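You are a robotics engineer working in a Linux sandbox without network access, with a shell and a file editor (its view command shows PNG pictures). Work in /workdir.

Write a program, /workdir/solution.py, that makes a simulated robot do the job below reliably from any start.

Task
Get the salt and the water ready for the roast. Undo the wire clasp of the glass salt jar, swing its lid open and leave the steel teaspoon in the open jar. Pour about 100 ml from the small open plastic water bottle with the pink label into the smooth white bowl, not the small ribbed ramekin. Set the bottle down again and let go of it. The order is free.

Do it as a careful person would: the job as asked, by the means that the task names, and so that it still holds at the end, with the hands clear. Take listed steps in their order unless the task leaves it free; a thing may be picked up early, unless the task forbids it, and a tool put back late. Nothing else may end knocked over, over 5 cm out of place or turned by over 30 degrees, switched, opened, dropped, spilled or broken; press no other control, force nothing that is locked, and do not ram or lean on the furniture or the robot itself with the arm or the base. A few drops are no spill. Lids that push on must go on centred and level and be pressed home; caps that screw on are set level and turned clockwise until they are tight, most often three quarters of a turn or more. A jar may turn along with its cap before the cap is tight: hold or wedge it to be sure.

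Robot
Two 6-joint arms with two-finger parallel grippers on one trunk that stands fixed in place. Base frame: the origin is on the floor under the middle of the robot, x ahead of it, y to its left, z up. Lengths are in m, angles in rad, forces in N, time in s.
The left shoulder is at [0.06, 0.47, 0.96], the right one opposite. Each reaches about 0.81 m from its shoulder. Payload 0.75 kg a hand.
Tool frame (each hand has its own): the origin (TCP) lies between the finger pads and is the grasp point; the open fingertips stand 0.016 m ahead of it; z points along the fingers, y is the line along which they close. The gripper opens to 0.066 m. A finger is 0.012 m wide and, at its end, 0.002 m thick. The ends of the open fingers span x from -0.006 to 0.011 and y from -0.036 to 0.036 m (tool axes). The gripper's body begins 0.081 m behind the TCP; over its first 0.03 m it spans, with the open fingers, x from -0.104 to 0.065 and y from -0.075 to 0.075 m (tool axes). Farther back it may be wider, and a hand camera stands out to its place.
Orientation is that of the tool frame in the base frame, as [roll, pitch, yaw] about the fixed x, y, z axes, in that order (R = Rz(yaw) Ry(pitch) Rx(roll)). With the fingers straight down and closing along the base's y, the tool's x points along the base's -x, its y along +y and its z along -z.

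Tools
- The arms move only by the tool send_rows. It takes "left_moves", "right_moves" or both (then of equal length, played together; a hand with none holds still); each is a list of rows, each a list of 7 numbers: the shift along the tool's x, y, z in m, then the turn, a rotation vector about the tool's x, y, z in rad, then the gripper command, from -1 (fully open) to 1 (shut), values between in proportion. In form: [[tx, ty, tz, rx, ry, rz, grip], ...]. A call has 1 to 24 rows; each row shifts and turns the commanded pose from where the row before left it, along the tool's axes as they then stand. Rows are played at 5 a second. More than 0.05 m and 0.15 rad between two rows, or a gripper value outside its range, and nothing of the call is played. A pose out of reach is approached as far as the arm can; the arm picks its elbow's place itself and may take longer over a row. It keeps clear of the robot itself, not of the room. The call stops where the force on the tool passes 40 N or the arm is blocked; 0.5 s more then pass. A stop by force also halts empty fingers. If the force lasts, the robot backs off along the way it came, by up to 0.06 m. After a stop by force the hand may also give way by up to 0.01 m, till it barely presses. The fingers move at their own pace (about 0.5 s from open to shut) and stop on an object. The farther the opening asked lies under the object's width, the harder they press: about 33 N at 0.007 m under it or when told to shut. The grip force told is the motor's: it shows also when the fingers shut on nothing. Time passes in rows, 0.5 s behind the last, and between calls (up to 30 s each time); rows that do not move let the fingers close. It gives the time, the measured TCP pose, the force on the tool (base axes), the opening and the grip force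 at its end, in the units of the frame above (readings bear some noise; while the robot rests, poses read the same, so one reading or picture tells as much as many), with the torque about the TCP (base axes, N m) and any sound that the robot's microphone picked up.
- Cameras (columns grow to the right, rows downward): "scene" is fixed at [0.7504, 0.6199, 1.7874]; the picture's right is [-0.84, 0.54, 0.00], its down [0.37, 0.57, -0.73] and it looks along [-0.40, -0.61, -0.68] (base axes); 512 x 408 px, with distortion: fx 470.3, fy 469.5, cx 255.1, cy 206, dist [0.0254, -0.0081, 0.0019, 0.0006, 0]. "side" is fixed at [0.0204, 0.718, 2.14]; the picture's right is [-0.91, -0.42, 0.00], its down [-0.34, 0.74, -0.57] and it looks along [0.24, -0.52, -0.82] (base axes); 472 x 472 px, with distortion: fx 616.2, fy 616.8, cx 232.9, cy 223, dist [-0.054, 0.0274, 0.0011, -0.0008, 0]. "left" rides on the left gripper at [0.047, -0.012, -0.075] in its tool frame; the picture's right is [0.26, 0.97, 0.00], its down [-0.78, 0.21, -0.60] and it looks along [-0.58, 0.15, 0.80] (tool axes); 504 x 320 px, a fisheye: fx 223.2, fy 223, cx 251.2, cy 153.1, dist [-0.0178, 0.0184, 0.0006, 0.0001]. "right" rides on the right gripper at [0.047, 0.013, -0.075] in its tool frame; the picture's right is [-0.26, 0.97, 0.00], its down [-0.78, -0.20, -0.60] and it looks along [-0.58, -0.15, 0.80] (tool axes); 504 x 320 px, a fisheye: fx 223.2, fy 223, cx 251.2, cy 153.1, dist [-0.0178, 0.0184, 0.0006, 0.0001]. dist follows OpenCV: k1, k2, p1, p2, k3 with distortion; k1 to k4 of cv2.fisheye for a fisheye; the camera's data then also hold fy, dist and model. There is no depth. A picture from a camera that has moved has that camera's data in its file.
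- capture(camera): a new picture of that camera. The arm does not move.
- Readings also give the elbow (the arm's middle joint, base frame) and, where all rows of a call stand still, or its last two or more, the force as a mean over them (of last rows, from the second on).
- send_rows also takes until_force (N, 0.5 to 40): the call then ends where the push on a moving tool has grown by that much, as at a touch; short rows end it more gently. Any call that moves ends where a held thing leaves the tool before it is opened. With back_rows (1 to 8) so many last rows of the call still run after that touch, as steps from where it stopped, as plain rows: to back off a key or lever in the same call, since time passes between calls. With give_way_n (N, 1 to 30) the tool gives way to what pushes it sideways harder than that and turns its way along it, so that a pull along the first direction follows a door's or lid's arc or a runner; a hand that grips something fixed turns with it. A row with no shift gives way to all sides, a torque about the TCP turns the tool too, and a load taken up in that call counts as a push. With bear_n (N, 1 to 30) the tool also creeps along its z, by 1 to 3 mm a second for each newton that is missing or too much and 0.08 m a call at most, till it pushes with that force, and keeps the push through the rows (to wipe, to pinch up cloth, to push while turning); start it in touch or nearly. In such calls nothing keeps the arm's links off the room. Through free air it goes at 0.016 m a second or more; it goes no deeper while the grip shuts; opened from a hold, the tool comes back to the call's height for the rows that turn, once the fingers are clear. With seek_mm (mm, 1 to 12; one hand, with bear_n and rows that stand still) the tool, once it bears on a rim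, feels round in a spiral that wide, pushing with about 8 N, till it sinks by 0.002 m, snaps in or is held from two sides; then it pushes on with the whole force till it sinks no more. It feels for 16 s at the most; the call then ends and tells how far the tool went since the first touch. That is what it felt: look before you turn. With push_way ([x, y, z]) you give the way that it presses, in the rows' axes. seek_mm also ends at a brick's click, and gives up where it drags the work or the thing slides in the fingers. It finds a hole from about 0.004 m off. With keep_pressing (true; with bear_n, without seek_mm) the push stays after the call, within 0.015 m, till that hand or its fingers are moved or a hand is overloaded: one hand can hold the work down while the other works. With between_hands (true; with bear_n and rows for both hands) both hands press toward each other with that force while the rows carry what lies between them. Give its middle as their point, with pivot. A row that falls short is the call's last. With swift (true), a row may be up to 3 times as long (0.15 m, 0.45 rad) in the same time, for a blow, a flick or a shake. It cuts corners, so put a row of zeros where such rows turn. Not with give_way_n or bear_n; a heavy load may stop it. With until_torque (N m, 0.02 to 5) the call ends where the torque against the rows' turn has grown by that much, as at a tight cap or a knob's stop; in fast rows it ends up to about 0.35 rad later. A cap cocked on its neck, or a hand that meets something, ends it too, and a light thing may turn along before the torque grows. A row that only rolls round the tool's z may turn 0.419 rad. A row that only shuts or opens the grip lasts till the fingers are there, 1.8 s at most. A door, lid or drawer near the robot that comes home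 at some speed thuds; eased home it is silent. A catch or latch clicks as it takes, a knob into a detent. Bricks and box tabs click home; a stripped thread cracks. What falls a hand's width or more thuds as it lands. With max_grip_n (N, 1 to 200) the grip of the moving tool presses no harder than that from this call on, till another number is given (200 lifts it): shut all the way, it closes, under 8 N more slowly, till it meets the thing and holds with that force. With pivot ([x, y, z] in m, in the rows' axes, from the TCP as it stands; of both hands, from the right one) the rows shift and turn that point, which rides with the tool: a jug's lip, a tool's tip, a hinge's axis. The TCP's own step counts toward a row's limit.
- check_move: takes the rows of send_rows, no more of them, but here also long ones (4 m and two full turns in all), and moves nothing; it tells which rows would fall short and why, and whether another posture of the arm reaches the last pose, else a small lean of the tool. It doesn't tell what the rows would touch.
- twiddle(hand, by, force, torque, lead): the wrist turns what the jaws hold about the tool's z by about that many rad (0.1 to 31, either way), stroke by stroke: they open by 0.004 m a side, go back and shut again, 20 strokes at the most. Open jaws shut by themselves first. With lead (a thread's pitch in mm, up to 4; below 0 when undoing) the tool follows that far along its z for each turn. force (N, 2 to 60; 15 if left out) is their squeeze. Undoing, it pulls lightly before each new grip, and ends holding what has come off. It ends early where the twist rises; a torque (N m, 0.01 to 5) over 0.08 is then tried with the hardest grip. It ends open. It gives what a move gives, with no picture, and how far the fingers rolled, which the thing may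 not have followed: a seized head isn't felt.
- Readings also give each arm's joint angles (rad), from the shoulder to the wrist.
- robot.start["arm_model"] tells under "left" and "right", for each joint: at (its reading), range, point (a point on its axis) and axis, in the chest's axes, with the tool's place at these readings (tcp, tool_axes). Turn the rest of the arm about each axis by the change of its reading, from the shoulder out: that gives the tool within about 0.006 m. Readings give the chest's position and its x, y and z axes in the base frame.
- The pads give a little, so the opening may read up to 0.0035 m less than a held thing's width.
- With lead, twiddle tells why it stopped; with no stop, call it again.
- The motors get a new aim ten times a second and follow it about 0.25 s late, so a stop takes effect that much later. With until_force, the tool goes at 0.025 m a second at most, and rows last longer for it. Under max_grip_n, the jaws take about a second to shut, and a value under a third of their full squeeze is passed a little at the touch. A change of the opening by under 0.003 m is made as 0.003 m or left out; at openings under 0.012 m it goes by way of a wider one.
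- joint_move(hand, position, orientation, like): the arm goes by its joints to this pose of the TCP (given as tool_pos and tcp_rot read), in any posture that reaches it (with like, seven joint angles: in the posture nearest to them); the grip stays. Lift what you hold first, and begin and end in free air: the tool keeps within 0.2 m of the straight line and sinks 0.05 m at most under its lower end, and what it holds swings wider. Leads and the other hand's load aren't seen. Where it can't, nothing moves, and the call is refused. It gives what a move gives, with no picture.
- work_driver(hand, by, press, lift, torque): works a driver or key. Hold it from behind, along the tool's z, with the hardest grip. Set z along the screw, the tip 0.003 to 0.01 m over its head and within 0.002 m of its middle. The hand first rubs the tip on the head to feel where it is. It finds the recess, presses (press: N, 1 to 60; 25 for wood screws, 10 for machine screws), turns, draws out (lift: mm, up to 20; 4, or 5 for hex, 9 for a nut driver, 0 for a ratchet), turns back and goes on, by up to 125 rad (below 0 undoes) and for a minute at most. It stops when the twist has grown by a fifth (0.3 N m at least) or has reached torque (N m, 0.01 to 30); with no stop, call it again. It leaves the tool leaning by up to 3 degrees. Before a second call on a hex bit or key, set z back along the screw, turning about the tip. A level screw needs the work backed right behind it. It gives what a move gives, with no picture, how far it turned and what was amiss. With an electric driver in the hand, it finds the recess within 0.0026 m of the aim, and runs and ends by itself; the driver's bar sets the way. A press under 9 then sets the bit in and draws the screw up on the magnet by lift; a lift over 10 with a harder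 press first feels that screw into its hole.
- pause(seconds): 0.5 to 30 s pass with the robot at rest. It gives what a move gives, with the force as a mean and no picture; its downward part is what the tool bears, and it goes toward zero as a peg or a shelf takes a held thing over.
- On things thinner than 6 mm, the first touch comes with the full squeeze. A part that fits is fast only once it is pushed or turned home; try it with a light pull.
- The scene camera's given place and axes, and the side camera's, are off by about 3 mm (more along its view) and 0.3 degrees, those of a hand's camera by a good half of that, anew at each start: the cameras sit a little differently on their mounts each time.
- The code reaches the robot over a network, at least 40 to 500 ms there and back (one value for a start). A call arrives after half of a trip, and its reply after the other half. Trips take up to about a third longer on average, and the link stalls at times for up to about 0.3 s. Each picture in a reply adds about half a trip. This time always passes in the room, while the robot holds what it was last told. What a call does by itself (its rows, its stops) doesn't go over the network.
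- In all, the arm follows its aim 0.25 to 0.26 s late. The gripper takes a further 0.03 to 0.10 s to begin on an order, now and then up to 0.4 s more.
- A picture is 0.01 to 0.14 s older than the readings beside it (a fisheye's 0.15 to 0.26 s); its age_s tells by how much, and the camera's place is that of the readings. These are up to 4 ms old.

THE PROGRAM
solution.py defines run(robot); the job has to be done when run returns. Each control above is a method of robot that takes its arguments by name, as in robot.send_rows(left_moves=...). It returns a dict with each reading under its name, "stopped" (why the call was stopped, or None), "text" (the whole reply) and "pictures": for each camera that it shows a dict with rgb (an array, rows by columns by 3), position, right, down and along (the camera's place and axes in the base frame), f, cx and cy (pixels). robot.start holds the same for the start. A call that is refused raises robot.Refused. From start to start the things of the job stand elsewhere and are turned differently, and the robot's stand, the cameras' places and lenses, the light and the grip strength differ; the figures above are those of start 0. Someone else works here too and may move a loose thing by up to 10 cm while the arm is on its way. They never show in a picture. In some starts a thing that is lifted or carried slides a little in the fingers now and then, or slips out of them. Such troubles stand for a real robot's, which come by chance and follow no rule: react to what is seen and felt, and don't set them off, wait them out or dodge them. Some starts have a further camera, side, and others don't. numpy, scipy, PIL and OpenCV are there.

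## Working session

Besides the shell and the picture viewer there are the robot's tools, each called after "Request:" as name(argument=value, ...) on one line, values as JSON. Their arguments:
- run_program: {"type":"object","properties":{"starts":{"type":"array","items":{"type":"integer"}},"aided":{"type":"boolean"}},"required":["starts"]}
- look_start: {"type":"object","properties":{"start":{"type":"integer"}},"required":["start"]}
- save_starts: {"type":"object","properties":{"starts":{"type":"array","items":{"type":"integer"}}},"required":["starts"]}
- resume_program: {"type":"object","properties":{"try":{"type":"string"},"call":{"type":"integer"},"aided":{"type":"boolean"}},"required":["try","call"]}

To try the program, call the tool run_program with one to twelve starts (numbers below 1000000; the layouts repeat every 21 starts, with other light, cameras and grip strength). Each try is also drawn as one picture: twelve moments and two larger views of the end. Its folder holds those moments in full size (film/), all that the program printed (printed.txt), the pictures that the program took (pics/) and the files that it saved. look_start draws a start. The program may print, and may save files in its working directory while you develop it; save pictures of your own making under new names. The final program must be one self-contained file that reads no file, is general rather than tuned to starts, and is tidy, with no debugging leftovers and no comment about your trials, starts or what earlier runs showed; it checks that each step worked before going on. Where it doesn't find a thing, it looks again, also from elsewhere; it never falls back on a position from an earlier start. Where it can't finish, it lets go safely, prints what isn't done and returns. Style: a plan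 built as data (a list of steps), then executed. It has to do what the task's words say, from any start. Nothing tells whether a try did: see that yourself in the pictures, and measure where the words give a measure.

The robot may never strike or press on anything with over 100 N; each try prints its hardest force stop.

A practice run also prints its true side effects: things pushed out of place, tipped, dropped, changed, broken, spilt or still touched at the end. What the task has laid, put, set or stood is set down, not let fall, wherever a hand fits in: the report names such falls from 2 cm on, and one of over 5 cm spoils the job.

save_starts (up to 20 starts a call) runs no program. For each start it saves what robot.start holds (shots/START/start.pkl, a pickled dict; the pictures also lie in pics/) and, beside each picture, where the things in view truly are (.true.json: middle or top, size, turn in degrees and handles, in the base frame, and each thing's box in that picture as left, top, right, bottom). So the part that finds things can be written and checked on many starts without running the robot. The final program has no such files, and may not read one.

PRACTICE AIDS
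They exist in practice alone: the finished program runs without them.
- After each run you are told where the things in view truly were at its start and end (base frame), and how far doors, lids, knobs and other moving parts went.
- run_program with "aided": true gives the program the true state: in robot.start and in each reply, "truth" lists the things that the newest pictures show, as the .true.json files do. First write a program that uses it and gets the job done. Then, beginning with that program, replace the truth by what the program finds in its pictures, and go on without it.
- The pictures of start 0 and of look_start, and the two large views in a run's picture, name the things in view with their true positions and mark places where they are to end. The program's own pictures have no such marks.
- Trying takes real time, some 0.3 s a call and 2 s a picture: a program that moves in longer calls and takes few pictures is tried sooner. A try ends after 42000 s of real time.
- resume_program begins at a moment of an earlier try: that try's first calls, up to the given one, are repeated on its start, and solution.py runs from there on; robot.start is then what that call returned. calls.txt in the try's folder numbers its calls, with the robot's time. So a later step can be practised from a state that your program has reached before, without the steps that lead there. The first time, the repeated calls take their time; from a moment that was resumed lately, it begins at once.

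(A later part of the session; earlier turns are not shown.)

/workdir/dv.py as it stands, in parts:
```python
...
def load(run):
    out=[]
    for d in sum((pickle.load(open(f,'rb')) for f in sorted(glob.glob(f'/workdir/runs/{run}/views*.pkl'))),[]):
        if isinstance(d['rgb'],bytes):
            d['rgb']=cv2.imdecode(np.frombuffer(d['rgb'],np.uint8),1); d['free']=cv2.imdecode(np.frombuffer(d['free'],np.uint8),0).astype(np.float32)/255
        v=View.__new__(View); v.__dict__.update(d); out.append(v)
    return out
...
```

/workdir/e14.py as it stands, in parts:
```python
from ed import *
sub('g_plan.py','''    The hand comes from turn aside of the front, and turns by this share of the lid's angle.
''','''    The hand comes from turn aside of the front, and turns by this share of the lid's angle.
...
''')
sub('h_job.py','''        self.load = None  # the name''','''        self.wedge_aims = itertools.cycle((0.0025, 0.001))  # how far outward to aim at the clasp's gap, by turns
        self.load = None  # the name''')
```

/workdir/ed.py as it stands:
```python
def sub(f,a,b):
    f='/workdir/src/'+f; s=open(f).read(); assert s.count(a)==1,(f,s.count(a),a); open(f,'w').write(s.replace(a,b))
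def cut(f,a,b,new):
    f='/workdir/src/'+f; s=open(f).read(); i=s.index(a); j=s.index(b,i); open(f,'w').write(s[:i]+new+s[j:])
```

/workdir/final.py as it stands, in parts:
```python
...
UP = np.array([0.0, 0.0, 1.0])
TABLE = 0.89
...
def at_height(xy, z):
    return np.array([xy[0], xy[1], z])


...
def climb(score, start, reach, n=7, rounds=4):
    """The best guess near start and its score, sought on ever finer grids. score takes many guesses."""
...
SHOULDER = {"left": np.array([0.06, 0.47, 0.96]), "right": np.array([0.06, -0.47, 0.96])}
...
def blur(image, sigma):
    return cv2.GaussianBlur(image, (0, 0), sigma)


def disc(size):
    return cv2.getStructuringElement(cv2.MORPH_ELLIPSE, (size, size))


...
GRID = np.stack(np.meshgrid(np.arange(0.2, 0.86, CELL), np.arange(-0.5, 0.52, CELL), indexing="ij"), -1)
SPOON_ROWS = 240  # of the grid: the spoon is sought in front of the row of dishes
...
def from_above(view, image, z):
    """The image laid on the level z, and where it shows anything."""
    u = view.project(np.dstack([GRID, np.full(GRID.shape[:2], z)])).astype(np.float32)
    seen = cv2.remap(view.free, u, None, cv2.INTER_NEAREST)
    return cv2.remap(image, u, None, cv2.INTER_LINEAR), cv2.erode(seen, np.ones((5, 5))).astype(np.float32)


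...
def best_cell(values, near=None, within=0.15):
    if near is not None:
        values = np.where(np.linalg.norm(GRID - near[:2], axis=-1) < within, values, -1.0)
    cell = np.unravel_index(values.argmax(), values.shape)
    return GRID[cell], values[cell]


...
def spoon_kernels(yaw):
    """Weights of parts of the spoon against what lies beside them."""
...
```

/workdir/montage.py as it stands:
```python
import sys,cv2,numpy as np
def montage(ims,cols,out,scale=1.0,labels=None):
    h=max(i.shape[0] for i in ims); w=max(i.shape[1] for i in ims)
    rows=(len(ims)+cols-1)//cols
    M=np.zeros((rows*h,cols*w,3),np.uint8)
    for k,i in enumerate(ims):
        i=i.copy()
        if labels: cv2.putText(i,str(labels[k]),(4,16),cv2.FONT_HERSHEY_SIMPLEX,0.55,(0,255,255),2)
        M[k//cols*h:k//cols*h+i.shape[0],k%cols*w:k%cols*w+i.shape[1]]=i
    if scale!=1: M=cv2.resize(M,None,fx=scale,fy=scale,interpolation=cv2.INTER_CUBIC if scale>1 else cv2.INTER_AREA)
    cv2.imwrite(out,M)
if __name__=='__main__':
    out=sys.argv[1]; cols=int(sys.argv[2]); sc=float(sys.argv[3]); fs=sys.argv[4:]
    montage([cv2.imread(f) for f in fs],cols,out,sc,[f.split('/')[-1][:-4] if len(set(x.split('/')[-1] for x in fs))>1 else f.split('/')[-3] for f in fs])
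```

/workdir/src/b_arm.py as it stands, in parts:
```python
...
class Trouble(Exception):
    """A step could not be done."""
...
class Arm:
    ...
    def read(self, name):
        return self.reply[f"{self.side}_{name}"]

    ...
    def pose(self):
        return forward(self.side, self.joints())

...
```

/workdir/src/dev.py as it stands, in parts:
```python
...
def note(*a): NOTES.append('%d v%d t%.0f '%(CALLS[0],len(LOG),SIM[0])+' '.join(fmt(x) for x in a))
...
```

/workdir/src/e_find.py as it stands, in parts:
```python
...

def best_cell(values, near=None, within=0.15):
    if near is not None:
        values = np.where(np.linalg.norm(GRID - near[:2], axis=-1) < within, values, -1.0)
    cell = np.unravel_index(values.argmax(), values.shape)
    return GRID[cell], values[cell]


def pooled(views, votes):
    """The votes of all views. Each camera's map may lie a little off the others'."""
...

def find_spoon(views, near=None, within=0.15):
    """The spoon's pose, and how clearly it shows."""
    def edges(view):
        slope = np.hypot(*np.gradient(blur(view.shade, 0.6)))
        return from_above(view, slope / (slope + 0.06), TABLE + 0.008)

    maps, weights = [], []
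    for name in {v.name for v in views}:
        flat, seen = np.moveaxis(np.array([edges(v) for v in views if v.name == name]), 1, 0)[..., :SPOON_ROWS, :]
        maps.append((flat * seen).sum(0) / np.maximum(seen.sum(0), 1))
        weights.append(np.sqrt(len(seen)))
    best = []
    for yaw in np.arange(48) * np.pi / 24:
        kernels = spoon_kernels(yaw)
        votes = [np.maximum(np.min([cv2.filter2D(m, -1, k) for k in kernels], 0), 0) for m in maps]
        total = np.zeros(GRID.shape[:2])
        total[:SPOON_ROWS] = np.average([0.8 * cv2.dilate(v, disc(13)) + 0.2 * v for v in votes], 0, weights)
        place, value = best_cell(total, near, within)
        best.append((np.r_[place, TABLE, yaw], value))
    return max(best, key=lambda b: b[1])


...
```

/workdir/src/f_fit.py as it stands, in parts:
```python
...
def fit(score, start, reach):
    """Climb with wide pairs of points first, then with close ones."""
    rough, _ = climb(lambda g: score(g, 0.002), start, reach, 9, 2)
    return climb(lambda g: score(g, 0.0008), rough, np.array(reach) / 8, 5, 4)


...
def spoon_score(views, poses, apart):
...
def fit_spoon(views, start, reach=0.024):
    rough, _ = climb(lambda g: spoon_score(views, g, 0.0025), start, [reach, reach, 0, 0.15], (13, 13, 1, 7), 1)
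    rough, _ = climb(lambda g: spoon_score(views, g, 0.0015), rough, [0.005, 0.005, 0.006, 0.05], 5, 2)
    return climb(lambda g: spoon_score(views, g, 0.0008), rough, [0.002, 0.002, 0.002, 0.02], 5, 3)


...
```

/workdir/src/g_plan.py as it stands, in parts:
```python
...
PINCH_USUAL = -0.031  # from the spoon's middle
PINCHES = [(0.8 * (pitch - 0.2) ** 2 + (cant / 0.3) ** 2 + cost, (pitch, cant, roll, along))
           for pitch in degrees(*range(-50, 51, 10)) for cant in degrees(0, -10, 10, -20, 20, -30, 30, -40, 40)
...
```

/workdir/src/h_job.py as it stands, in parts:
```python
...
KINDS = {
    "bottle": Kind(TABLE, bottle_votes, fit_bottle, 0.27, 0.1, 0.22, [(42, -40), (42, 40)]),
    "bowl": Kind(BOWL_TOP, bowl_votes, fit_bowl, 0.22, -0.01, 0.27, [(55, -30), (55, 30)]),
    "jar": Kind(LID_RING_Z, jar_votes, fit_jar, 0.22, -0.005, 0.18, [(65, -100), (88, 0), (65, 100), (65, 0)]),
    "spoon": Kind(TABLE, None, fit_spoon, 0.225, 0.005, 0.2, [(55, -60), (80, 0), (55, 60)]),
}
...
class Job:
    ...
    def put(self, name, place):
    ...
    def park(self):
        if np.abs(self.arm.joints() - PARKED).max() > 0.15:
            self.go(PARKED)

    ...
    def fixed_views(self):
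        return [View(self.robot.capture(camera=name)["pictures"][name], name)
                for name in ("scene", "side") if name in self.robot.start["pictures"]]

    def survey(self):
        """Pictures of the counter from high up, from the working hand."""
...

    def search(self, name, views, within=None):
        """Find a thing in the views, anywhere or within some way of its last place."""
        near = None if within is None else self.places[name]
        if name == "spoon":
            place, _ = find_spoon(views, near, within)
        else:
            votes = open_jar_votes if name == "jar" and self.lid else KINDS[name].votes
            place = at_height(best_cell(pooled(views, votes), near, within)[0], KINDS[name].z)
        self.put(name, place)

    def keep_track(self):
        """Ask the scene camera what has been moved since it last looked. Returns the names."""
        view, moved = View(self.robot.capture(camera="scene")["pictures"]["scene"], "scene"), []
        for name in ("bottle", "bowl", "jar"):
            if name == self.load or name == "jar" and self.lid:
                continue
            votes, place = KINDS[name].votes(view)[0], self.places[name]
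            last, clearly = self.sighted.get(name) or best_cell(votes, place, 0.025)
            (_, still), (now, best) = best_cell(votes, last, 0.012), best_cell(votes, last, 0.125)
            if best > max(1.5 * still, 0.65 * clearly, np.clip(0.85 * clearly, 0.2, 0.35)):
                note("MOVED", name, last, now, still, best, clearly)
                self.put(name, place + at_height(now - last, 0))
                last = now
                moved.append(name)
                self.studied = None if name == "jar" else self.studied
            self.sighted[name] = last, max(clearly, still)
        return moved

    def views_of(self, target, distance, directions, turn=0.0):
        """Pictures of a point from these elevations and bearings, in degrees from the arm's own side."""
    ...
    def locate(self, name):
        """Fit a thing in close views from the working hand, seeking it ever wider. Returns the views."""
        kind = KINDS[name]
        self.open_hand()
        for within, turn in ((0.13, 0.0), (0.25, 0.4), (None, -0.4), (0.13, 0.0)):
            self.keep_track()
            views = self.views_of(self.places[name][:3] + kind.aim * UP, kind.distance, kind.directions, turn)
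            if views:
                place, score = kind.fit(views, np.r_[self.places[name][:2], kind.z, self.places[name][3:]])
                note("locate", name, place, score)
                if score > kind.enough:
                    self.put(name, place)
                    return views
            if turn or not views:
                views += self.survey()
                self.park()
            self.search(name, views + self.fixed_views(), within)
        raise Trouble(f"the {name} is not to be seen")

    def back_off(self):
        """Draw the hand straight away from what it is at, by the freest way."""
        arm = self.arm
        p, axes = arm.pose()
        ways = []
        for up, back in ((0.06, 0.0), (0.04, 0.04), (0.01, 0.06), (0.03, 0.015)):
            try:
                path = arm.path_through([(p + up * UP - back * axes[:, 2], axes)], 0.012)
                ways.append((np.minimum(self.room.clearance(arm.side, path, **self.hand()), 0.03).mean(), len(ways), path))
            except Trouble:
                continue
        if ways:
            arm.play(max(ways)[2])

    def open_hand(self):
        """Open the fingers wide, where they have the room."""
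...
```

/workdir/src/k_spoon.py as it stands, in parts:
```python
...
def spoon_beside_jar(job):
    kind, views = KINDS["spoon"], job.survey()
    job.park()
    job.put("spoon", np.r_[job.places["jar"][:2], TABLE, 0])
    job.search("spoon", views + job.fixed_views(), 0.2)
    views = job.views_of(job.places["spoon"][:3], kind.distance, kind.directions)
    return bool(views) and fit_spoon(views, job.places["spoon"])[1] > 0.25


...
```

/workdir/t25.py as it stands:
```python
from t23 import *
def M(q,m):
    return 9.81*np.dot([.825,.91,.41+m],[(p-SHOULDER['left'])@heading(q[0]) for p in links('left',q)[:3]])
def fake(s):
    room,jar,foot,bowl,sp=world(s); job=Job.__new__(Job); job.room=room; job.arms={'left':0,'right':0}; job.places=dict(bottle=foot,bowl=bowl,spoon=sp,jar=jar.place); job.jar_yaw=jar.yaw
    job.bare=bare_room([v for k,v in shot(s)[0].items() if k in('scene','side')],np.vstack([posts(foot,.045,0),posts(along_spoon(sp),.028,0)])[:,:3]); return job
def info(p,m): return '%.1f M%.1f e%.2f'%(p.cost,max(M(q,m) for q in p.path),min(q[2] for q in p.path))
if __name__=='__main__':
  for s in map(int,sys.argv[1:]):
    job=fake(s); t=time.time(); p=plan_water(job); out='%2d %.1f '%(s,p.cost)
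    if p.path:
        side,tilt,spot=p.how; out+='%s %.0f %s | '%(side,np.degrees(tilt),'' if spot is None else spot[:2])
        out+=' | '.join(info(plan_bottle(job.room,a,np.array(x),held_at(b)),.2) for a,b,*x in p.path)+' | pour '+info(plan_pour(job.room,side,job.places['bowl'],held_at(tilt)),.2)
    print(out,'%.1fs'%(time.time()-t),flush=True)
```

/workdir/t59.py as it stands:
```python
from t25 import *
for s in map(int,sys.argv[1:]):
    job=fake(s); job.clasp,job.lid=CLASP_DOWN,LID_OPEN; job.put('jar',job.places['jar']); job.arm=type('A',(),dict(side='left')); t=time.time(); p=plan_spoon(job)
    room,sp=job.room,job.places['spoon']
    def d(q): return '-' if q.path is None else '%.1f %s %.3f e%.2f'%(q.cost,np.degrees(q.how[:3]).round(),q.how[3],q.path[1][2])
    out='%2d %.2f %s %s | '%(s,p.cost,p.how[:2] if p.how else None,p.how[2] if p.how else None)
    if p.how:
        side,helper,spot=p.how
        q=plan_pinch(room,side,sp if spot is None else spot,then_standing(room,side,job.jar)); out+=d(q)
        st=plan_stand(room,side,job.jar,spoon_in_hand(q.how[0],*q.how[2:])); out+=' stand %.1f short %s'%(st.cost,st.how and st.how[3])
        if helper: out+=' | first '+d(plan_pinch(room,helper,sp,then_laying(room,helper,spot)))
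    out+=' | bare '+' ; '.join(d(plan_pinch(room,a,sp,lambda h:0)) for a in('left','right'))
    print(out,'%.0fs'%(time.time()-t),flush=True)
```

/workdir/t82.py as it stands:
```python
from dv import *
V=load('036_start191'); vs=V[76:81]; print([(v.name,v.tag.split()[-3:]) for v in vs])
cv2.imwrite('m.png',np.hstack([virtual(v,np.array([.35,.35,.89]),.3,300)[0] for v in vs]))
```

```bash
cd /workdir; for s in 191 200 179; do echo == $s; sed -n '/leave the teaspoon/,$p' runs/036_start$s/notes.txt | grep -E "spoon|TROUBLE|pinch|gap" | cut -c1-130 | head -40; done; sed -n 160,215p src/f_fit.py
```

```text
== 191
245 v53 t311 STEP leave the teaspoon in the jar
245 v53 t311 spoon plan left left [0.38 0.37 0.89 1.571]
264 v57 t349 locate spoon [0.378 -0.0825 0.891 1.633] 0.346
264 v57 t349 pinch 1.510 [-30 -10 180] 0.012
271 v58 t358 spoon at hand [0.3775 -0.0835 0.8905 1.608] 0.389 [-0.0005 -0.001 -0.0005 -0.025]
287 v58 t381    truth spoon [0.373 -0.084 0.897 93 6]
287 v58 t381 gap 4.700
288 v58 t384    truth spoon [0.373 -0.083 0.954 93 6]
289 v58 t385    truth spoon [0.333 -0.011 0.999 92 6]
290 v58 t386    truth spoon [0.282 0.074 1.013 92 6]
292 v58 t389    truth spoon [0.369 0.233 0.978 92 8]
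293 v58 t390    truth spoon [0.377 0.374 0.96 90 6]
295 v58 t394    truth spoon [0.376 0.375 0.906 91 6]
296 v58 t395    truth spoon [0.377 0.373 0.898 91 6]
297 v58 t398    truth spoon [0.378 0.373 0.897 91 0]
331 v68 t434 locate spoon [0.3813 0.3748 0.8912 1.601] 0.339
331 v68 t434 pinch 1.536 [30 0 0] -0.031
334 v68 t449    truth spoon [0.333 0.33 0.897 95 10]
335 v68 t450    truth spoon [0.333 0.33 0.897 95 13]
337 v69 t451 spoon at hand [0.3718 0.3768 0.89 1.713] 0.080 [-0.0095 0.002 -0.0012 0.1125]
337 v69 t451 TROUBLE the spoon is no longer where it was seen
339 v69 t454 STEP leave the teaspoon in the jar
339 v69 t454 spoon plan left None None
374 v79 t504 locate spoon [0.3523 0.3675 0.8867 1.421] 0.138
389 v85 t524 locate spoon [0.34 0.2813 0.8895 1.748] 0.147
432 v99 t572 locate spoon [0.3463 0.4225 0.8815 4.599] 0.198
472 v113 t616 locate spoon [0.6688 0.4738 0.8888 6.38] 0.131
474 v115 t616 TROUBLE the spoon is not to be seen
476 v115 t625 STEP leave the teaspoon in the jar
476 v115 t625 spoon plan left None None
507 v125 t667 locate spoon [0.6913 0.5178 0.8878 -0.0675] 0.143
519 v131 t682 locate spoon [0.658 0.4758 0.8902 3.143] 0.130
562 v145 t731 locate spoon [0.679 0.5203 0.8872 2.924] 0.168
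604 v159 t778 locate spoon [0.3425 0.4338 0.8928 4.681] 0.184
606 v161 t778 TROUBLE the spoon is not to be seen
608 v161 t788 STEP leave the teaspoon in the jar
608 v161 t788 spoon plan left None None
642 v171 t838 locate spoon [0.3428 0.4268 0.888 4.521] 0.196
657 v177 t859 locate spoon [0.3363 0.3318 0.8885 1.707] 0.289
657 v177 t859 pinch 1.556 [30 0 0] -0.031
== 200
227 v53 t250 STEP leave the teaspoon in the jar
227 v53 t250 spoon plan left None None
261 v63 t300 locate spoon [0.3658 -0.0182 0.8918 3.509] 0.320
261 v63 t300 pinch 2.879 [10 20 180] -0.031
262 v63 t310    truth spoon [0.439 -0.027 0.897 -160 4]
264 v64 t311 spoon at hand [0.3738 -0.0107 0.891 3.662] 0.093 [0.008 0.0075 -0.0007 0.1525]
264 v64 t311 TROUBLE the spoon is no longer where it was seen
266 v64 t314 STEP leave the teaspoon in the jar
266 v64 t314 spoon plan left None None
300 v74 t361 locate spoon [0.3908 -0.0407 0.8985 3.449] 0.166
316 v80 t378 locate spoon [0.4418 -0.0247 0.8925 3.509] 0.311
316 v80 t378 pinch 3.912 [-10 20 0] -0.031
330 v81 t398 spoon at hand [0.4433 -0.0247 0.8935 3.504] 0.382 [0.0015 0 0.001 -0.005]
343 v81 t416    truth spoon [0.439 -0.025 0.9 -171 65]
343 v81 t416 gap 1.500
344 v81 t418    truth spoon [0.438 -0.024 0.96 -171 66]
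345 v81 t420    truth spoon [0.389 0.036 1.007 -171 67]
347 v81 t422    truth spoon [0.308 -0.063 1.096 173 57]
349 v82 t423 jar before spoon ([0.4087 -0.1301 1.04] 0.476) [0.4093 -0.1304 1.039]
350 v82 t424    truth spoon [0.338 -0.068 1.157 171 61]
351 v82 t425    truth spoon [0.338 -0.068 1.161 171 61]
352 v82 t426    truth spoon [0.421 -0.14 1.111 125 97]
356 v82 t430    truth spoon [0.422 -0.142 1.103 125 98]
357 v82 t432    truth spoon [0.422 -0.142 1.105 126 97]
358 v82 t434    truth spoon [0.414 -0.132 1.024 125 98]
359 v82 t435    truth spoon [0.413 -0.135 1.033 125 97]
360 v82 t437    truth spoon [0.41 -0.135 1.023 126 97]
361 v82 t439    truth spoon [0.411 -0.138 0.975 131 94]
388 v86 t471    truth spoon [0.41 -0.138 0.973 133 94]
== 179
236 v53 t262 STEP leave the teaspoon in the jar
236 v53 t262 spoon plan left None None
270 v63 t309 locate spoon [0.3643 -0.0197 0.8912 3.507] 0.320
270 v63 t309 pinch 2.864 [10 20 180] -0.031
273 v64 t319 spoon at hand [0.3653 -0.0207 0.8897 3.497] 0.323 [0.001 -0.001 -0.0015 -0.01]
287 v64 t337    truth spoon [0.362 -0.026 0.897 -164 13]
288 v64 t339    truth spoon [0.364 -0.028 0.899 -168 41]
288 v64 t339 gap 2.100
289 v64 t342    truth spoon [0.374 0.041 0.898 176 176]
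289 v64 t342 TROUBLE the left hand was stopped on its way: stopped in row 9 (left hand): the held thing left the tool; the command
291 v64 t345 STEP leave the teaspoon in the jar
291 v64 t345 spoon plan left None None
324 v74 t390 locate spoon [0.3408 -0.0215 0.885 3.539] 0.073
336 v80 t404 locate spoon [0.3475 -0.0137 0.8845 1.577] 0.187
379 v94 t446 locate spoon [0.3723 0.0435 0.8918 2.986] 0.248
379 v94 t446 pinch 2.040 [-10 0 0] -0.031
384 v95 t458 spoon at hand [0.3768 0.0418 0.8838 3.038] 0.380 [0.0045 -0.0018 -0.008 0.0525]
396 v95 t474    truth spoon [0.375 0.041 0.899 174 172]
396 v95 t474 gap 5.300
397 v95 t476    truth spoon [0.374 0.043 0.951 174 174]
398 v95 t477    truth spoon [0.373 0.04 0.948 173 174]
399 v95 t479    truth spoon [0.319 -0.04 1.086 157 136]
401 v96 t480 jar before spoon ([0.4061 -0.1306 1.038] 0.427) [0.4065 -0.131 1.038]
402 v96 t481    truth spoon [0.344 -0.05 1.153 161 125]
404 v96 t484    truth spoon [0.418 -0.141 1.105 143 111]
406 v96 t486    truth spoon [0.42 -0.142 1.108 143 111]
407 v96 t488    truth spoon [0.409 -0.136 1.02 142 111]
408 v96 t489    truth spoon [0.409 -0.135 1.032 143 110]
409 v96 t491    truth spoon [0.408 -0.133 1.019 143 110]
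410 v96 t493    truth spoon [0.418 -0.144 0.974 141 123]
426 v98 t512    truth spoon [0.419 -0.143 0.972 143 123]


# The spoon: its pose is the spot on the counter under its middle, and the way that its bowl points.
# At these distances from its middle it has these half widths and heights.
SPOON = np.array([[-0.07, 0.004, 0.003], [-0.05, 0.0042, 0.004], [-0.02, 0.003, 0.01], [0.01, 0.0026, 0.012],
                  [0.025, 0.0032, 0.011], [0.031, 0.0105, 0.011], [0.04, 0.0145, 0.009], [0.05, 0.0145, 0.009],
                  [0.06, 0.012, 0.009], [0.068, 0.004, 0.008], [0.07, 0.0, 0.008]])


def spoon_score(views, poses, apart):
    along = np.r_[np.linspace(-0.068, 0.024, 14), np.linspace(0.029, 0.066, 10)]
    width, height = (np.interp(along, SPOON[:, 0], SPOON[:, i]) for i in (1, 2))
    edge = np.column_stack([along, width, height])
    outward = unit(np.column_stack([-np.gradient(width, along), np.ones_like(along), np.zeros_like(along)]))
    edge = np.vstack([edge, edge * [1, -1, 1], *[SPOON[[0, -1]] * [1, 0, 1]] * 2])
    outward = np.vstack([outward, outward * [1, -1, 1], *[[[-1, 0, 0], [1, 0, 0]]] * 2])
    turns = np.swapaxes(rot(np.outer(poses[:, 3], UP)), 1, 2)
    inside, outside, beyond = (poses[:, None, :3] + (edge + k * apart * outward) @ turns for k in (-1, 1, 3))
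    return np.mean([(change(v, inside, outside) - change(v, outside, beyond) / 2).mean(1) for v in views], 0)


def fit_spoon(views, start, reach=0.024):
    rough, _ = climb(lambda g: spoon_score(views, g, 0.0025), start, [reach, reach, 0, 0.15], (13, 13, 1, 7), 1)
    rough, _ = climb(lambda g: spoon_score(views, g, 0.0015), rough, [0.005, 0.005, 0.006, 0.05], 5, 2)
    return climb(lambda g: spoon_score(views, g, 0.0008), rough, [0.002, 0.002, 0.002, 0.02], 5, 3)


def leaning_spoon(earlier, later, place):
    """How clearly a spoon has come to lean in the jar at this place, between the earlier views and like later ones."""
    news = [novelty(*pair) for pair in zip(earlier, later)]

    def score(g):
        rim = place + MOUTH + 0.037 * heading(g[:, 0])
        way = place + np.insert(g[:, 1:], 2, -0.12, 1) - rim
        line = np.linspace(rim - 0.15 * way, rim + 0.8 * way, 16, axis=-2)
        return np.mean([np.sqrt(new(line).mean(1)) for new in news], 0) ** 2

    return climb(score, [0, 0, 0], [np.pi, 0.03, 0.03], (73, 7, 7), 1)[1]


# The bottle: its place is the middle of its foot.

LABEL_RADIUS, LABEL_FOOT, BODY_RADIUS, NECK_RING = 0.029, 0.085, 0.028, (0.0143, 0.1465)


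def bottle_score(view, feet, axes, apart, from_below):
    """How well bottles with these feet and axes match the label, the sides and the ring on the neck."""
    feet, axes = feet[:, None], np.broadcast_to(axes, feet.shape)[:, None]
    toward = view.p - feet
    toward = toward - (toward * axes).sum(-1, keepdims=True) * axes
    limb = np.arccos(np.minimum(LABEL_RADIUS / np.linalg.norm(toward, axis=-1, keepdims=True), 0.9))
    toward = unit(toward)
    aside = np.cross(axes, toward)

    def wall(angle, radius, height):
        return feet + height * axes + radius * (np.cos(angle) * toward + np.sin(angle) * aside)
```

```bash
cd /workdir; sed -n 1,40p src/f_fit.py; cat > t89.py <<'E'
from dv import *
import time
def cands(views,near,within,K=12):
    def edges(view):
        slope = np.hypot(*np.gradient(blur(view.shade, 0.6)))
        return from_above(view, slope / (slope + 0.06), TABLE + 0.008)
    maps, weights = [], []
    for name in {v.name for v in views}:
        flat, seen = np.moveaxis(np.array([edges(v) for v in views if v.name == name]), 1, 0)[..., :SPOON_ROWS, :]
        maps.append((flat * seen).sum(0) / np.maximum(seen.sum(0), 1))
        weights.append(np.sqrt(len(seen)))
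    best = []
    for yaw in np.arange(48) * np.pi / 24:
        kernels = spoon_kernels(yaw)
        votes = [np.maximum(np.min([cv2.filter2D(m, -1, k) for k in kernels], 0), 0) for m in maps]
        total = np.zeros(GRID.shape[:2])
        total[:SPOON_ROWS] = np.average([0.8 * cv2.dilate(v, disc(13)) + 0.2 * v for v in votes], 0, weights)
        place, value = best_cell(total, near, within)
        best.append((np.r_[place, TABLE, yaw], value))
    return sorted(best,key=lambda b:-b[1])[:K]
for run,a,near,true in(('036_start191',76,[.3813,.3748,.89,1.6],[.333,.33,95]),('036_start200',71,[.3658,-.0182,.89,3.5],[.439,-.027,200]),('036_start179',71,[.365,-.02,.89,3.5],[.374,.041,176])):
    V=load(run)[a:a+5]; V=V[:3]+[v for v in V[3:] if v.name in('scene','side')]; print(run,[v.name for v in V],true); near=np.array(near)
    print('  at truth',fit_spoon(V[:3],np.r_[true[:2],.89,np.radians(true[2])]))
    t=time.time()
    for p,s in cands(V,near,.13,8): print('  ',p,'%.3f'%s,*fit_spoon(V[:3],p))
    print(time.time()-t); t=time.time()
    R=[climb(lambda g: spoon_score(V[:3], g, 0.003), np.r_[near[:3],yaw], [.12,.12,0,0], (41,41,1,1), 1) for yaw in np.arange(48)*np.pi/24]
    for p,s in sorted(R,key=lambda r:-r[1])[:6]: print(' D',p,'%.3f'%s,*fit_spoon(V[:3],p,.012))
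    print(time.time()-t)
E
python3 t89.py
```

```text
# ---------------------------------------------------------------- fitting outlines in close views

def shown(view, pixels):
    return pick(view.free, pixels) > 0.9


def rise(view, image, high, low, half):
    """How much higher the image is at the points high than at their partners low, from -1 to 1."""
    a, b = view.project(high), view.project(low)
    step = pick(image, a) - pick(image, b)
    return step / (np.abs(step) + half) * (shown(view, a) & shown(view, b))


def change(view, one, other):
    """How much the colour differs between the points and their partners, from 0 to 1."""
    a, b = view.project(one), view.project(other)
    step = np.sqrt(sum((pick(c, a) - pick(c, b)) ** 2 for c in view.colours))
    return step / (step + 0.4) * (shown(view, a) & shown(view, b))


def novelty(before, after):
    """For two like views, a function that tells how surely something new shows at given points, from 0 to 1."""
    old, new, shares = blur(before.shade, 0.7), blur(after.shade, 0.7), np.linspace(0, 1, 21)
    old = np.interp(old, np.quantile(old, shares), np.quantile(new, shares)).astype(np.float32)
    darkest, brightest = cv2.erode(old, disc(7)), cv2.dilate(old, disc(7))

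    def at(points):
        a, b = before.project(points), after.project(points)
        beyond = np.maximum(pick(new, b) - pick(brightest, a), pick(darkest, a) - pick(new, b))
        return np.clip((beyond - 0.03) / 0.15, 0, 1) * (shown(before, a) & shown(after, b))

    return at


def streak(view, starts, ends, apart):
    """How well thin things show along these lines, against what lies so far apart on both sides."""
    line = np.linspace(starts, ends, 12, axis=-2)
    aside = apart * unit(np.cross((ends - starts)[..., None, :], view.p - line))
    return (np.minimum(change(view, line, line + aside), change(view, line, line - aside))
            - change(view, line + aside, line - aside) / 2).mean(-1)
036_start191 ['left', 'left', 'left', 'scene', 'side'] [0.333, 0.33, 95]
  at truth (array([0.3355, 0.3325, 0.892 , 1.6781]), np.float32(0.26830027))
   [0.346  0.266  0.89   1.9635] 0.113 [0.3395 0.2995 0.89   1.7635] 0.16055067
   [0.35   0.264  0.89   1.7017] 0.109 [0.3445 0.2965 0.8815 1.5917] 0.16337204
   [0.332  0.322  0.89   1.8326] 0.109 [0.3355 0.3325 0.8922 1.6776] 0.26857597
   [0.35   0.268  0.89   4.8433] 0.103 [0.341  0.2865 0.8882 4.8458] 0.15138999
   [0.318  0.326  0.89   1.4399] 0.099 [0.3355 0.3325 0.892  1.6774] 0.26795503
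   [0.322  0.27   0.89   4.5815] 0.091 [0.342  0.2935 0.8882 4.564 ] 0.12939575
   [0.33   0.314  0.89   1.5708] 0.083 [0.3353 0.331  0.889  1.6858] 0.2685779
   [0.35   0.266  0.89   2.0944] 0.081 [0.3435 0.2673 0.894  1.8944] 0.10083916
8.589877367019653
 D [0.3333 0.3448 0.89   1.7017] 0.323 [0.3353 0.3308 0.8895 1.6867] 0.26895413
 D [0.3453 0.4108 0.89   4.5815] 0.297 [0.346  0.4058 0.8828 4.5865] 0.15734969
 D [0.3453 0.3868 0.89   4.7124] 0.290 [0.3473 0.3938 0.8905 4.6649] 0.17421754
 D [0.3453 0.2968 0.89   1.5708] 0.270 [0.3365 0.3191 0.8895 1.6983] 0.21255724
 D [0.3513 0.3508 0.89   1.4399] 0.263 [0.3483 0.3438 0.8855 1.5399] 0.18326406
 D [0.3393 0.3388 0.89   1.8326] 0.254 [0.3353 0.3308 0.8895 1.6851] 0.2688527
10.740284442901611
036_start200 ['left', 'left', 'left', 'scene', 'side'] [0.439, -0.027, 200]
  at truth (array([ 0.4435, -0.0248,  0.8918,  3.5057]), np.float32(0.2695571))
   [ 0.44   -0.024   0.89    3.5343] 0.264 [ 0.4433 -0.0245  0.892   3.4993] 0.26922324
   [ 0.442  -0.024   0.89    3.4034] 0.170 [ 0.4433 -0.0245  0.892   3.5009] 0.2693139
   [ 0.442  -0.024   0.89    3.6652] 0.149 [ 0.4435 -0.0247  0.8918  3.5052] 0.26939058
   [ 0.434  -0.028   0.89    0.3927] 0.127 [ 0.4463 -0.0187  0.897   0.5702] 0.18527918
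   [ 0.248  -0.072   0.89    4.5815] 0.117 [ 0.2455 -0.0627  0.8892  4.674 ] 0.11586085
   [ 0.44   -0.024   0.89    0.2618] 0.108 [ 0.4408 -0.025   0.8932  0.3768] 0.17554875
   [ 0.422  -0.036   0.89    0.5236] 0.103 [ 0.4463 -0.0187  0.897   0.5686] 0.18606353
   [ 0.354  -0.146   0.89    1.4399] 0.099 [ 0.3598 -0.1255  0.899   1.4199] 0.117385
8.989086627960205
 D [ 0.4438 -0.0242  0.89    3.5343] 0.429 [ 0.4431 -0.0232  0.8948  3.4918] 0.26335803
 D [ 0.4378 -0.0242  0.89    3.4034] 0.332 [ 0.4436 -0.0247  0.892   3.5059] 0.26944262
 D [ 0.4438 -0.0182  0.89    3.6652] 0.297 [ 0.4431 -0.0232  0.8948  3.4927] 0.2632884
 D [ 0.4438 -0.0242  0.89    0.3927] 0.293 [ 0.4463 -0.0187  0.897   0.5677] 0.1846477
 D [ 0.4558 -0.0182  0.89    0.5236] 0.274 [ 0.4463 -0.0187  0.897   0.5686] 0.1850677
 D [ 0.3538 -0.0422  0.89    4.8433] 0.263 [ 0.3503 -0.0402  0.8838  4.7483] 0.15703495
10.608177423477173
036_start179 ['left', 'left', 'left', 'scene', 'side'] [0.374, 0.041, 176]
  at truth (array([0.3777, 0.0432, 0.882 , 3.0618]), np.float32(0.121402085))
   [0.35   0.     0.89   1.7017] 0.185 [ 0.3483 -0.0217  0.8835  1.5592] 0.15490341
   [0.35   0.098  0.89   4.5815] 0.167 [0.352  0.092  0.8893 4.789 ] 0.07857502
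   [ 0.32   -0.002   0.89    1.4399] 0.154 [ 0.3155 -0.0115  0.8805  1.5774] 0.15096302
   [0.384  0.04   0.89   3.0107] 0.150 [0.3793 0.0363 0.885  3.0532] 0.113688886
   [0.38   0.048  0.89   3.1416] 0.121 [0.38   0.0355 0.8868 3.0716] 0.11790029
   [ 0.346  -0.008   0.89    1.5708] 0.106 [ 0.3478 -0.0312  0.8828  1.5783] 0.1597375
   [0.342  0.1    0.89   4.4506] 0.106 [0.3238 0.0785 0.8915 4.2931] 0.058558334
   [0.386  0.048  0.89   3.2725] 0.101 [0.3795 0.0255 0.886  3.2225] 0.09644366
8.73087477684021
 D [ 0.353  -0.044   0.89    4.8433] 0.292 [ 0.3517 -0.0338  0.8875  4.8458] 0.15018946
 D [ 0.347  -0.008   0.89    1.5708] 0.267 [ 0.3475 -0.0097  0.879   1.5833] 0.15979615
 D [ 0.347  -0.062   0.89    4.7124] 0.265 [ 0.3482 -0.06    0.8825  4.7374] 0.16179152
 D [ 0.353  -0.032   0.89    1.4399] 0.249 [ 0.348  -0.0427  0.8823  1.5299] 0.14939137
 D [ 0.341  -0.038   0.89    1.7017] 0.242 [ 0.3445 -0.0325  0.884   1.7417] 0.14493646
 D [ 0.341  -0.044   0.89    4.5815] 0.229 [ 0.348  -0.035   0.8823  4.729 ] 0.16262186
10.184039831161499
```

```bash
cd /workdir; cat > t90.py <<'E'
exec(open('t89.py').read().split('for run,a')[0])
for run,a,n,near,true in(('036_start191',82,13,[.3813,.3748,.89,1.6],[.333,.33,95]),('036_start191',96,13,[.3813,.3748,.89,1.6],[.333,.33,95]),('036_start179',77,13,[.365,-.02,.89,3.5],[.374,.041,176])):
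    V=load(run)[a:a+n]; print(run,''.join(v.name[0] for v in V),true); near=np.array(near); H=[v for v in V if v.name in SHOULDER]
    f=lambda p,W:climb(lambda g: spoon_score(W, g, 0.0025), p, [.024,.024, 0, 0.15], (13, 13, 1, 7), 1)
    for p,s in [(np.r_[true[:2],.89,np.radians(true[2])],0)]+cands(V,near,.25,8): print('  ',p,'%.3f'%s,f(p,H)[0],'%.3f'%f(p,H)[1],'close %.3f'%f(p,V[:3])[1],'fixed %.3f %.3f'%(f(p,V[-1:])[1],f(p,V[-2:-1])[1]))
E
python3 t90.py
```

```text
036_start191 lllllllllllss [0.333, 0.33, 95]
   [0.333  0.33   0.89   1.6581] 0.000 [0.337  0.334  0.89   1.6581] 0.150 close 0.246 fixed 0.359 0.354
   [0.338  0.426  0.89   4.5815] 0.143 [0.338  0.426  0.89   4.5815] 0.106 close 0.076 fixed 0.384 0.149
   [0.338  0.328  0.89   1.7017] 0.139 [0.338  0.332  0.89   1.6517] 0.153 close 0.239 fixed 0.338 0.329
   [0.292  0.45   0.89   1.4399] 0.125 [0.288  0.43   0.89   1.5899] 0.058 close 0.083 fixed 0.259 0.114
   [0.228  0.408  0.89   4.1888] 0.124 [0.244  0.384  0.89   4.3388] 0.055 close 0.091 fixed 0.269 0.128
   [0.338  0.326  0.89   1.8326] 0.122 [0.338  0.334  0.89   1.6826] 0.144 close 0.245 fixed 0.338 0.320
   [0.336  0.34   0.89   1.5708] 0.106 [0.336  0.332  0.89   1.6708] 0.156 close 0.243 fixed 0.411 0.389
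   [0.504  0.234  0.89   3.0107] 0.102 [0.496  0.258  0.89   2.8607] 0.142 close 0.147 fixed 0.281 0.256
   [0.242  0.434  0.89   4.4506] 0.101 [0.242  0.41   0.89   4.4006] 0.047 close 0.057 fixed 0.248 0.133
036_start191 lllllllllllss [0.333, 0.33, 95]
   [0.333  0.33   0.89   1.6581] 0.000 [0.341  0.334  0.89   1.7581] 0.142 close 0.187 fixed 0.364 0.361
   [0.336  0.33   0.89   1.7017] 0.136 [0.34   0.334  0.89   1.7517] 0.138 close 0.187 fixed 0.343 0.388
   [0.336  0.342  0.89   1.5708] 0.126 [0.34   0.334  0.89   1.7208] 0.137 close 0.177 fixed 0.422 0.365
   [0.338  0.324  0.89   1.8326] 0.118 [0.342  0.336  0.89   1.7326] 0.133 close 0.193 fixed 0.340 0.351
   [0.34   0.426  0.89   4.5815] 0.111 [0.34   0.422  0.89   4.5815] 0.170 close 0.303 fixed 0.348 0.134
   [0.406  0.236  0.89   0.1309] 0.108 [0.41   0.26   0.89   0.2809] 0.131 close 0.119 fixed 0.240 0.226
   [0.506  0.234  0.89   3.0107] 0.105 [0.498  0.258  0.89   2.8607] 0.124 close 0.074 fixed 0.282 0.274
   [0.338  0.426  0.89   4.4506] 0.097 [0.338  0.426  0.89   4.6006] 0.157 close 0.310 fixed 0.265 0.145
   [0.326  0.346  0.89   4.8433] 0.089 [0.346  0.366  0.89   4.6933] 0.120 close 0.181 fixed 0.391 0.330
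036_start179 lllllllllllss [0.374, 0.041, 176]
   [0.374  0.041  0.89   3.0718] 0.000 [0.378  0.041  0.89   3.0218] 0.299 close 0.336 fixed 0.375 0.270
   [0.38   0.04   0.89   3.0107] 0.233 [0.376  0.04   0.89   3.0107] 0.286 close 0.311 fixed 0.349 0.278
   [0.346  0.096  0.89   4.5815] 0.224 [0.342  0.1    0.89   4.6315] 0.200 close 0.157 fixed 0.339 0.320
   [0.344  0.002  0.89   1.7017] 0.210 [ 0.344  -0.01    0.89    1.6517] 0.216 close 0.300 fixed 0.321 0.296
   [0.368  0.044  0.89   3.1416] 0.171 [0.376  0.04   0.89   2.9916] 0.288 close 0.316 fixed 0.356 0.267
   [0.344  0.09   0.89   4.8433] 0.168 [0.344  0.094  0.89   4.6933] 0.186 close 0.144 fixed 0.335 0.344
   [ 0.346  -0.008   0.89    1.4399] 0.160 [ 0.346  -0.004   0.89    1.5899] 0.225 close 0.314 fixed 0.303 0.314
   [0.386  0.038  0.89   6.1523] 0.146 [0.386  0.038  0.89   6.0523] 0.256 close 0.266 fixed 0.316 0.206
   [0.342  0.1    0.89   4.4506] 0.144 [0.342  0.1    0.89   4.6006] 0.201 close 0.152 fixed 0.328 0.243
```

```bash
cd /workdir; cat > e15.py <<'E'
from ed import *
sub('e_find.py','''def find_spoon(views, near=None, within=0.15):
    """The spoon's pose, and how clearly it shows."""
''','''def find_spoon(views, near, within, tried):
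    """The likeliest poses of the spoon, the best first. Poses like those tried in vain count for less."""
''')
sub('e_find.py','''        place, value = best_cell(total, near, within)
        best.append((np.r_[place, TABLE, yaw], value))
    return max(best, key=lambda b: b[1])
''','''        for pose in tried:
            total[np.linalg.norm(GRID - pose[:2], axis=-1) < 0.025] *= 0.6 if np.cos(yaw - pose[3]) > 0.8 else 1
        place, value = best_cell(total, near, within)
        best.append((np.r_[place, TABLE, yaw], value))
    return [pose for pose, _ in sorted(best, key=lambda b: -b[1])[:6]]
''')
sub('e_find.py','''def best_cell(values, near=None, within=0.15):
    if near is not None:''','''def best_cell(values, near, within):
    if within is not None:''')
cut('h_job.py','''    def search(self''','''    def keep_track''','''    def search(self, name, views, near=None, within=None, close=(), tried=()):
        """Find a thing in the views, anywhere or within some way of near. Close views can settle a doubt."""
        kind = KINDS[name]
        if name == "spoon":
            poses = find_spoon(views, near, within, tried)
            place = next((pose for pose in poses if close and fit_spoon(close, pose)[1] > kind.enough), poses[0])
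        else:
            votes = open_jar_votes if name == "jar" and self.lid else kind.votes
            place = at_height(best_cell(pooled(views, votes), near, within)[0], kind.z)
        self.put(name, place)

''')
cut('h_job.py','''        kind = KINDS[name]
        self.open_hand()''','''    def back_off''','''        kind, known, tried = KINDS[name], self.places[name], []
        self.open_hand()
        for within, turn in ((0.13, 0.0), (0.25, 0.4), (None, -0.4), (0.13, 0.0), (0.0, 0.4)):
            if name in self.keep_track():
                known = self.places[name]
            tried.append(np.r_[self.places[name][:2], kind.z, self.places[name][3:]])
            views = close = self.views_of(tried[-1][:3] + kind.aim * UP, kind.distance, kind.directions, turn)
            if close:
                place, score = kind.fit(close, tried[-1])
                note("locate", name, place, score)
                if score > kind.enough:
                    self.put(name, place)
                    return close
            if within == 0:
                break
            if turn or not close:
                views = close + self.survey()
                self.park()
            self.search(name, views + self.fixed_views(), known, within, close, tried)
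        self.put(name, known)
        raise Trouble(f"the {name} is not to be seen")

''')
sub('k_spoon.py','''    job.put("spoon", np.r_[job.places["jar"][:2], TABLE, 0])
    job.search("spoon", views + job.fixed_views(), 0.2)
''','''    job.search("spoon", views + job.fixed_views(), job.places["jar"], 0.2)
''')
E
python3 e15.py; cat ed.py; grep -n "best_cell\|\.search(" src/*.py | cut -c1-170; (python3 t59.py 0 1 2 3 4 5 6 7 8 9 10 > a.txt 2>&1 &  python3 t59.py 11 12 13 14 15 16 17 18 19 20 > b.txt 2>&1; wait; cat a.txt b.txt | cut -c1-250)
```

```text
def sub(f,a,b):
    f='/workdir/src/'+f; s=open(f).read(); assert s.count(a)==1,(f,s.count(a),a); open(f,'w').write(s.replace(a,b))
def cut(f,a,b,new):
    f='/workdir/src/'+f; s=open(f).read(); i=s.index(a); j=s.index(b,i); open(f,'w').write(s[:i]+new+s[j:])
src/e_find.py:67:def best_cell(values, near, within):
src/e_find.py:119:        place, value = best_cell(total, near, within)
src/e_find.py:141:        (ours, a), (theirs, b) = (best_cell(pooled(some, votes), place, 0.05) for some in (views, fixed))
src/h_job.py:110:            place = at_height(best_cell(pooled(views, votes), near, within)[0], kind.z)
src/h_job.py:120:            last, clearly = self.sighted.get(name) or best_cell(votes, place, 0.025)
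src/h_job.py:121:            (_, still), (now, best) = best_cell(votes, last, 0.012), best_cell(votes, last, 0.125)
src/h_job.py:162:            self.search(name, views + self.fixed_views(), known, within, close, tried)
src/h_job.py:202:        job.search(name, views)
src/h_job.py:208:        job.search(name, views)
src/k_spoon.py:140:    job.search("spoon", views + job.fixed_views(), job.places["jar"], 0.2)
 0 0.33 ('right', None) None | 0.1 [30.  0.  0.] -0.031 e1.28 stand 0.0 short 0.016 | bare 0.0 [10.  0.  0.] -0.031 e1.19 ; 0.1 [ 20.   0. 180.] -0.031 e1.10 8s
 1 2.64 ('right', 'left') [0.44   0.13   0.89   0.7854] | 0.7 [40.  0.  0.] -0.031 e0.96 stand 0.2 short 0.016 | first 0.4 [-30.   0.   0.] -0.031 e1.23 | bare 0.4 [-30.   0.   0.] -0.031 e1.23 ; 4.2 [  0. -30.   0.] 0.012 e0.86 15s
 2 5.14 ('right', None) None | 4.9 [ 40. -30. 180.] -0.031 e2.18 stand 0.6 short 0.016 | bare 1.9 [-40. -10. 180.] 0.012 e1.36 ; 1.8 [-10. -10. 180.] 0.012 e1.21 24s
 3 0.11 ('left', None) None | 0.1 [20.  0.  0.] -0.031 e1.40 stand 0.1 short 0.016 | bare 0.0 [10.  0.  0.] -0.031 e1.55 ; - 2s
 4 1.80 ('left', 'left') [0.41  0.13  0.89  3.927] | 0.6 [10.  0.  0.] -0.031 e1.31 stand 0.6 short 0.026 | first 0.2 [-20.   0.   0.] -0.031 e1.52 | bare 0.2 [-20.   0.   0.] -0.031 e1.52 ; 5.2 [ 20. -30.   0.] 0.012 e0.75 19s
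 5 1.68 ('left', None) None | 1.7 [ 10. -10.   0.] -0.031 e1.30 stand 0.5 short 0.026 | bare 1.0 [  0. -10.   0.] -0.031 e1.05 ; 5.1 [-20.  30.   0.] 0.012 e0.77 21s
 6 1.66 ('left', 'left') [0.38   0.25   0.89   1.5708] | 0.4 [20.  0.  0.] -0.031 e1.55 stand 0.4 short 0.016 | first 0.2 [-20.   0. 180.] -0.031 e1.40 | bare 0.2 [-20.   0. 180.] -0.031 e1.40 ; 2.1 [ 30. -10. 180.] 0.012 e0.93 19s
 7 1.84 ('left', None) None | 1.8 [ 20.   0. 180.] -0.031 e1.72 stand 1.8 short 0.046 | bare 0.0 [10.  0.  0.] -0.031 e1.51 ; - 34s
 8 0.16 ('left', None) None | 0.2 [20.  0.  0.] -0.031 e1.88 stand 0.1 short 0.016 | bare 0.0 [20.  0.  0.] -0.031 e1.88 ; 1.7 [50. 10.  0.] -0.031 e0.90 1s
 9 0.09 ('left', None) None | 0.1 [20.  0.  0.] -0.031 e2.12 stand 0.1 short 0.016 | bare 0.0 [10.  0.  0.] -0.031 e1.99 ; - 2s
10 0.37 ('left', None) None | 0.4 [20.  0.  0.] -0.031 e1.98 stand 0.4 short 0.016 | bare 0.0 [10.  0.  0.] -0.031 e1.87 ; 3.6 [ 20.  30. 180.] -0.031 e0.85 11s
11 2.85 ('left', None) None | 2.9 [ 10.  20. 180.] -0.031 e1.11 stand 1.4 short 0.026 | bare 1.3 [ 0. 10.  0.] -0.031 e0.93 ; 1.4 [-20.  10. 180.] 0.012 e1.28 28s
12 0.64 ('left', None) None | 0.6 [10.  0.  0.] -0.031 e1.69 stand 0.5 short 0.026 | bare 0.0 [0. 0. 0.] -0.031 e1.51 ; - 5s
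13 1.52 ('left', None) None | 1.5 [30.  0.  0.] -0.031 e1.56 stand 1.4 short 0.036 | bare 0.1 [10.  0.  0.] -0.031 e1.12 ; 6.1 [-10.  40.   0.] -0.031 e0.93 19s
14 0.50 ('left', None) None | 0.5 [10.  0.  0.] -0.031 e1.73 stand 0.5 short 0.026 | bare 0.0 [10.  0.  0.] -0.031 e1.73 ; - 10s
15 0.96 ('left', None) None | 1.0 [20. 10.  0.] -0.031 e1.14 stand 0.0 short 0.016 | bare 0.6 [-40.   0. 180.] -0.031 e1.42 ; - 12s
16 2.06 ('right', 'left') [0.38   0.1    0.89   1.5708] | 0.2 [40.  0.  0.] -0.031 e1.22 stand 0.0 short 0.016 | first 0.4 [-30.   0.   0.] -0.031 e1.14 | bare 0.4 [-30.   0.   0.] -0.031 e1.14 ; 1.3 [-40. -10. 180.] -0.031 e0.95 15s
17 1.52 ('left', 'left') [0.38   0.4    0.89   4.7124] | 0.2 [20.  0.  0.] -0.031 e2.11 stand 0.2 short 0.016 | first 0.3 [-20.   0. 180.] -0.031 e2.00 | bare 0.3 [-20.   0. 180.] -0.031 e2.00 ; - 21s
18 1.22 ('left', None) None | 1.2 [ 10.   0. 180.] -0.031 e1.17 stand 1.2 short 0.026 | bare 0.0 [ 10.   0. 180.] -0.031 e1.17 ; 1.1 [40. 10.  0.] -0.031 e0.84 11s
19 2.99 ('right', None) None | 2.8 [40.  0.  0.] -0.031 e1.53 stand 2.2 short 0.036 | bare 0.4 [-30.   0.   0.] -0.031 e1.14 ; 0.5 [  0. -10. 180.] -0.031 e1.09 31s
20 1.44 ('left', None) None | 1.4 [30.  0.  0.] -0.031 e1.94 stand 0.6 short 0.016 | bare 0.7 [-20. -10. 180.] -0.031 e1.26 ; - 17s
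```

```bash
cd /workdir; python3 - <<'E'
from ed import *
sub('g_plan.py','(cant / 0.3) ** 2 + cost','(cant / 0.22) ** 2 + cost')
E
(python3 t59.py 2 5 15 > a.txt 2>&1 &  python3 t59.py 11 16 20 > b.txt 2>&1; wait; cat a.txt b.txt | cut -c1-250)
```

```text
 2 4.55 ('left', 'left') [0.38   0.34   0.89   1.5708] | 1.5 [30.  0.  0.] -0.031 e1.75 stand 1.4 short 0.036 | first 2.0 [-40.   0. 180.] 0.012 e1.26 | bare 2.0 [-40.   0. 180.] 0.012 e1.26 ; 2.1 [-10. -10. 180.] 0.012 e1.21 27s
 5 1.97 ('left', None) None | 2.0 [ 10. -10.   0.] -0.031 e1.30 stand 0.5 short 0.026 | bare 1.3 [  0. -10.   0.] -0.031 e1.05 ; 7.8 [-20.  30.   0.] 0.012 e0.77 22s
15 1.26 ('left', None) None | 1.3 [20. 10.  0.] -0.031 e1.14 stand 0.0 short 0.016 | bare 0.6 [-40.   0. 180.] -0.031 e1.42 ; - 14s
11 3.29 ('left', None) None | 3.3 [10. 10.  0.] -0.031 e0.83 stand 1.5 short 0.036 | bare 1.6 [ 0. 10.  0.] -0.031 e0.93 ; 1.7 [-20.  10. 180.] 0.012 e1.28 28s
16 2.06 ('right', 'left') [0.38   0.1    0.89   1.5708] | 0.2 [40.  0.  0.] -0.031 e1.22 stand 0.0 short 0.016 | first 0.4 [-30.   0.   0.] -0.031 e1.14 | bare 0.4 [-30.   0.   0.] -0.031 e1.14 ; 1.6 [-40. -10. 180.] -0.031 e0.95 14s
20 1.44 ('left', None) None | 1.4 [30.  0.  0.] -0.031 e1.94 stand 0.6 short 0.016 | bare 0.8 [30.  0.  0.] -0.031 e1.94 ; - 17s
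```

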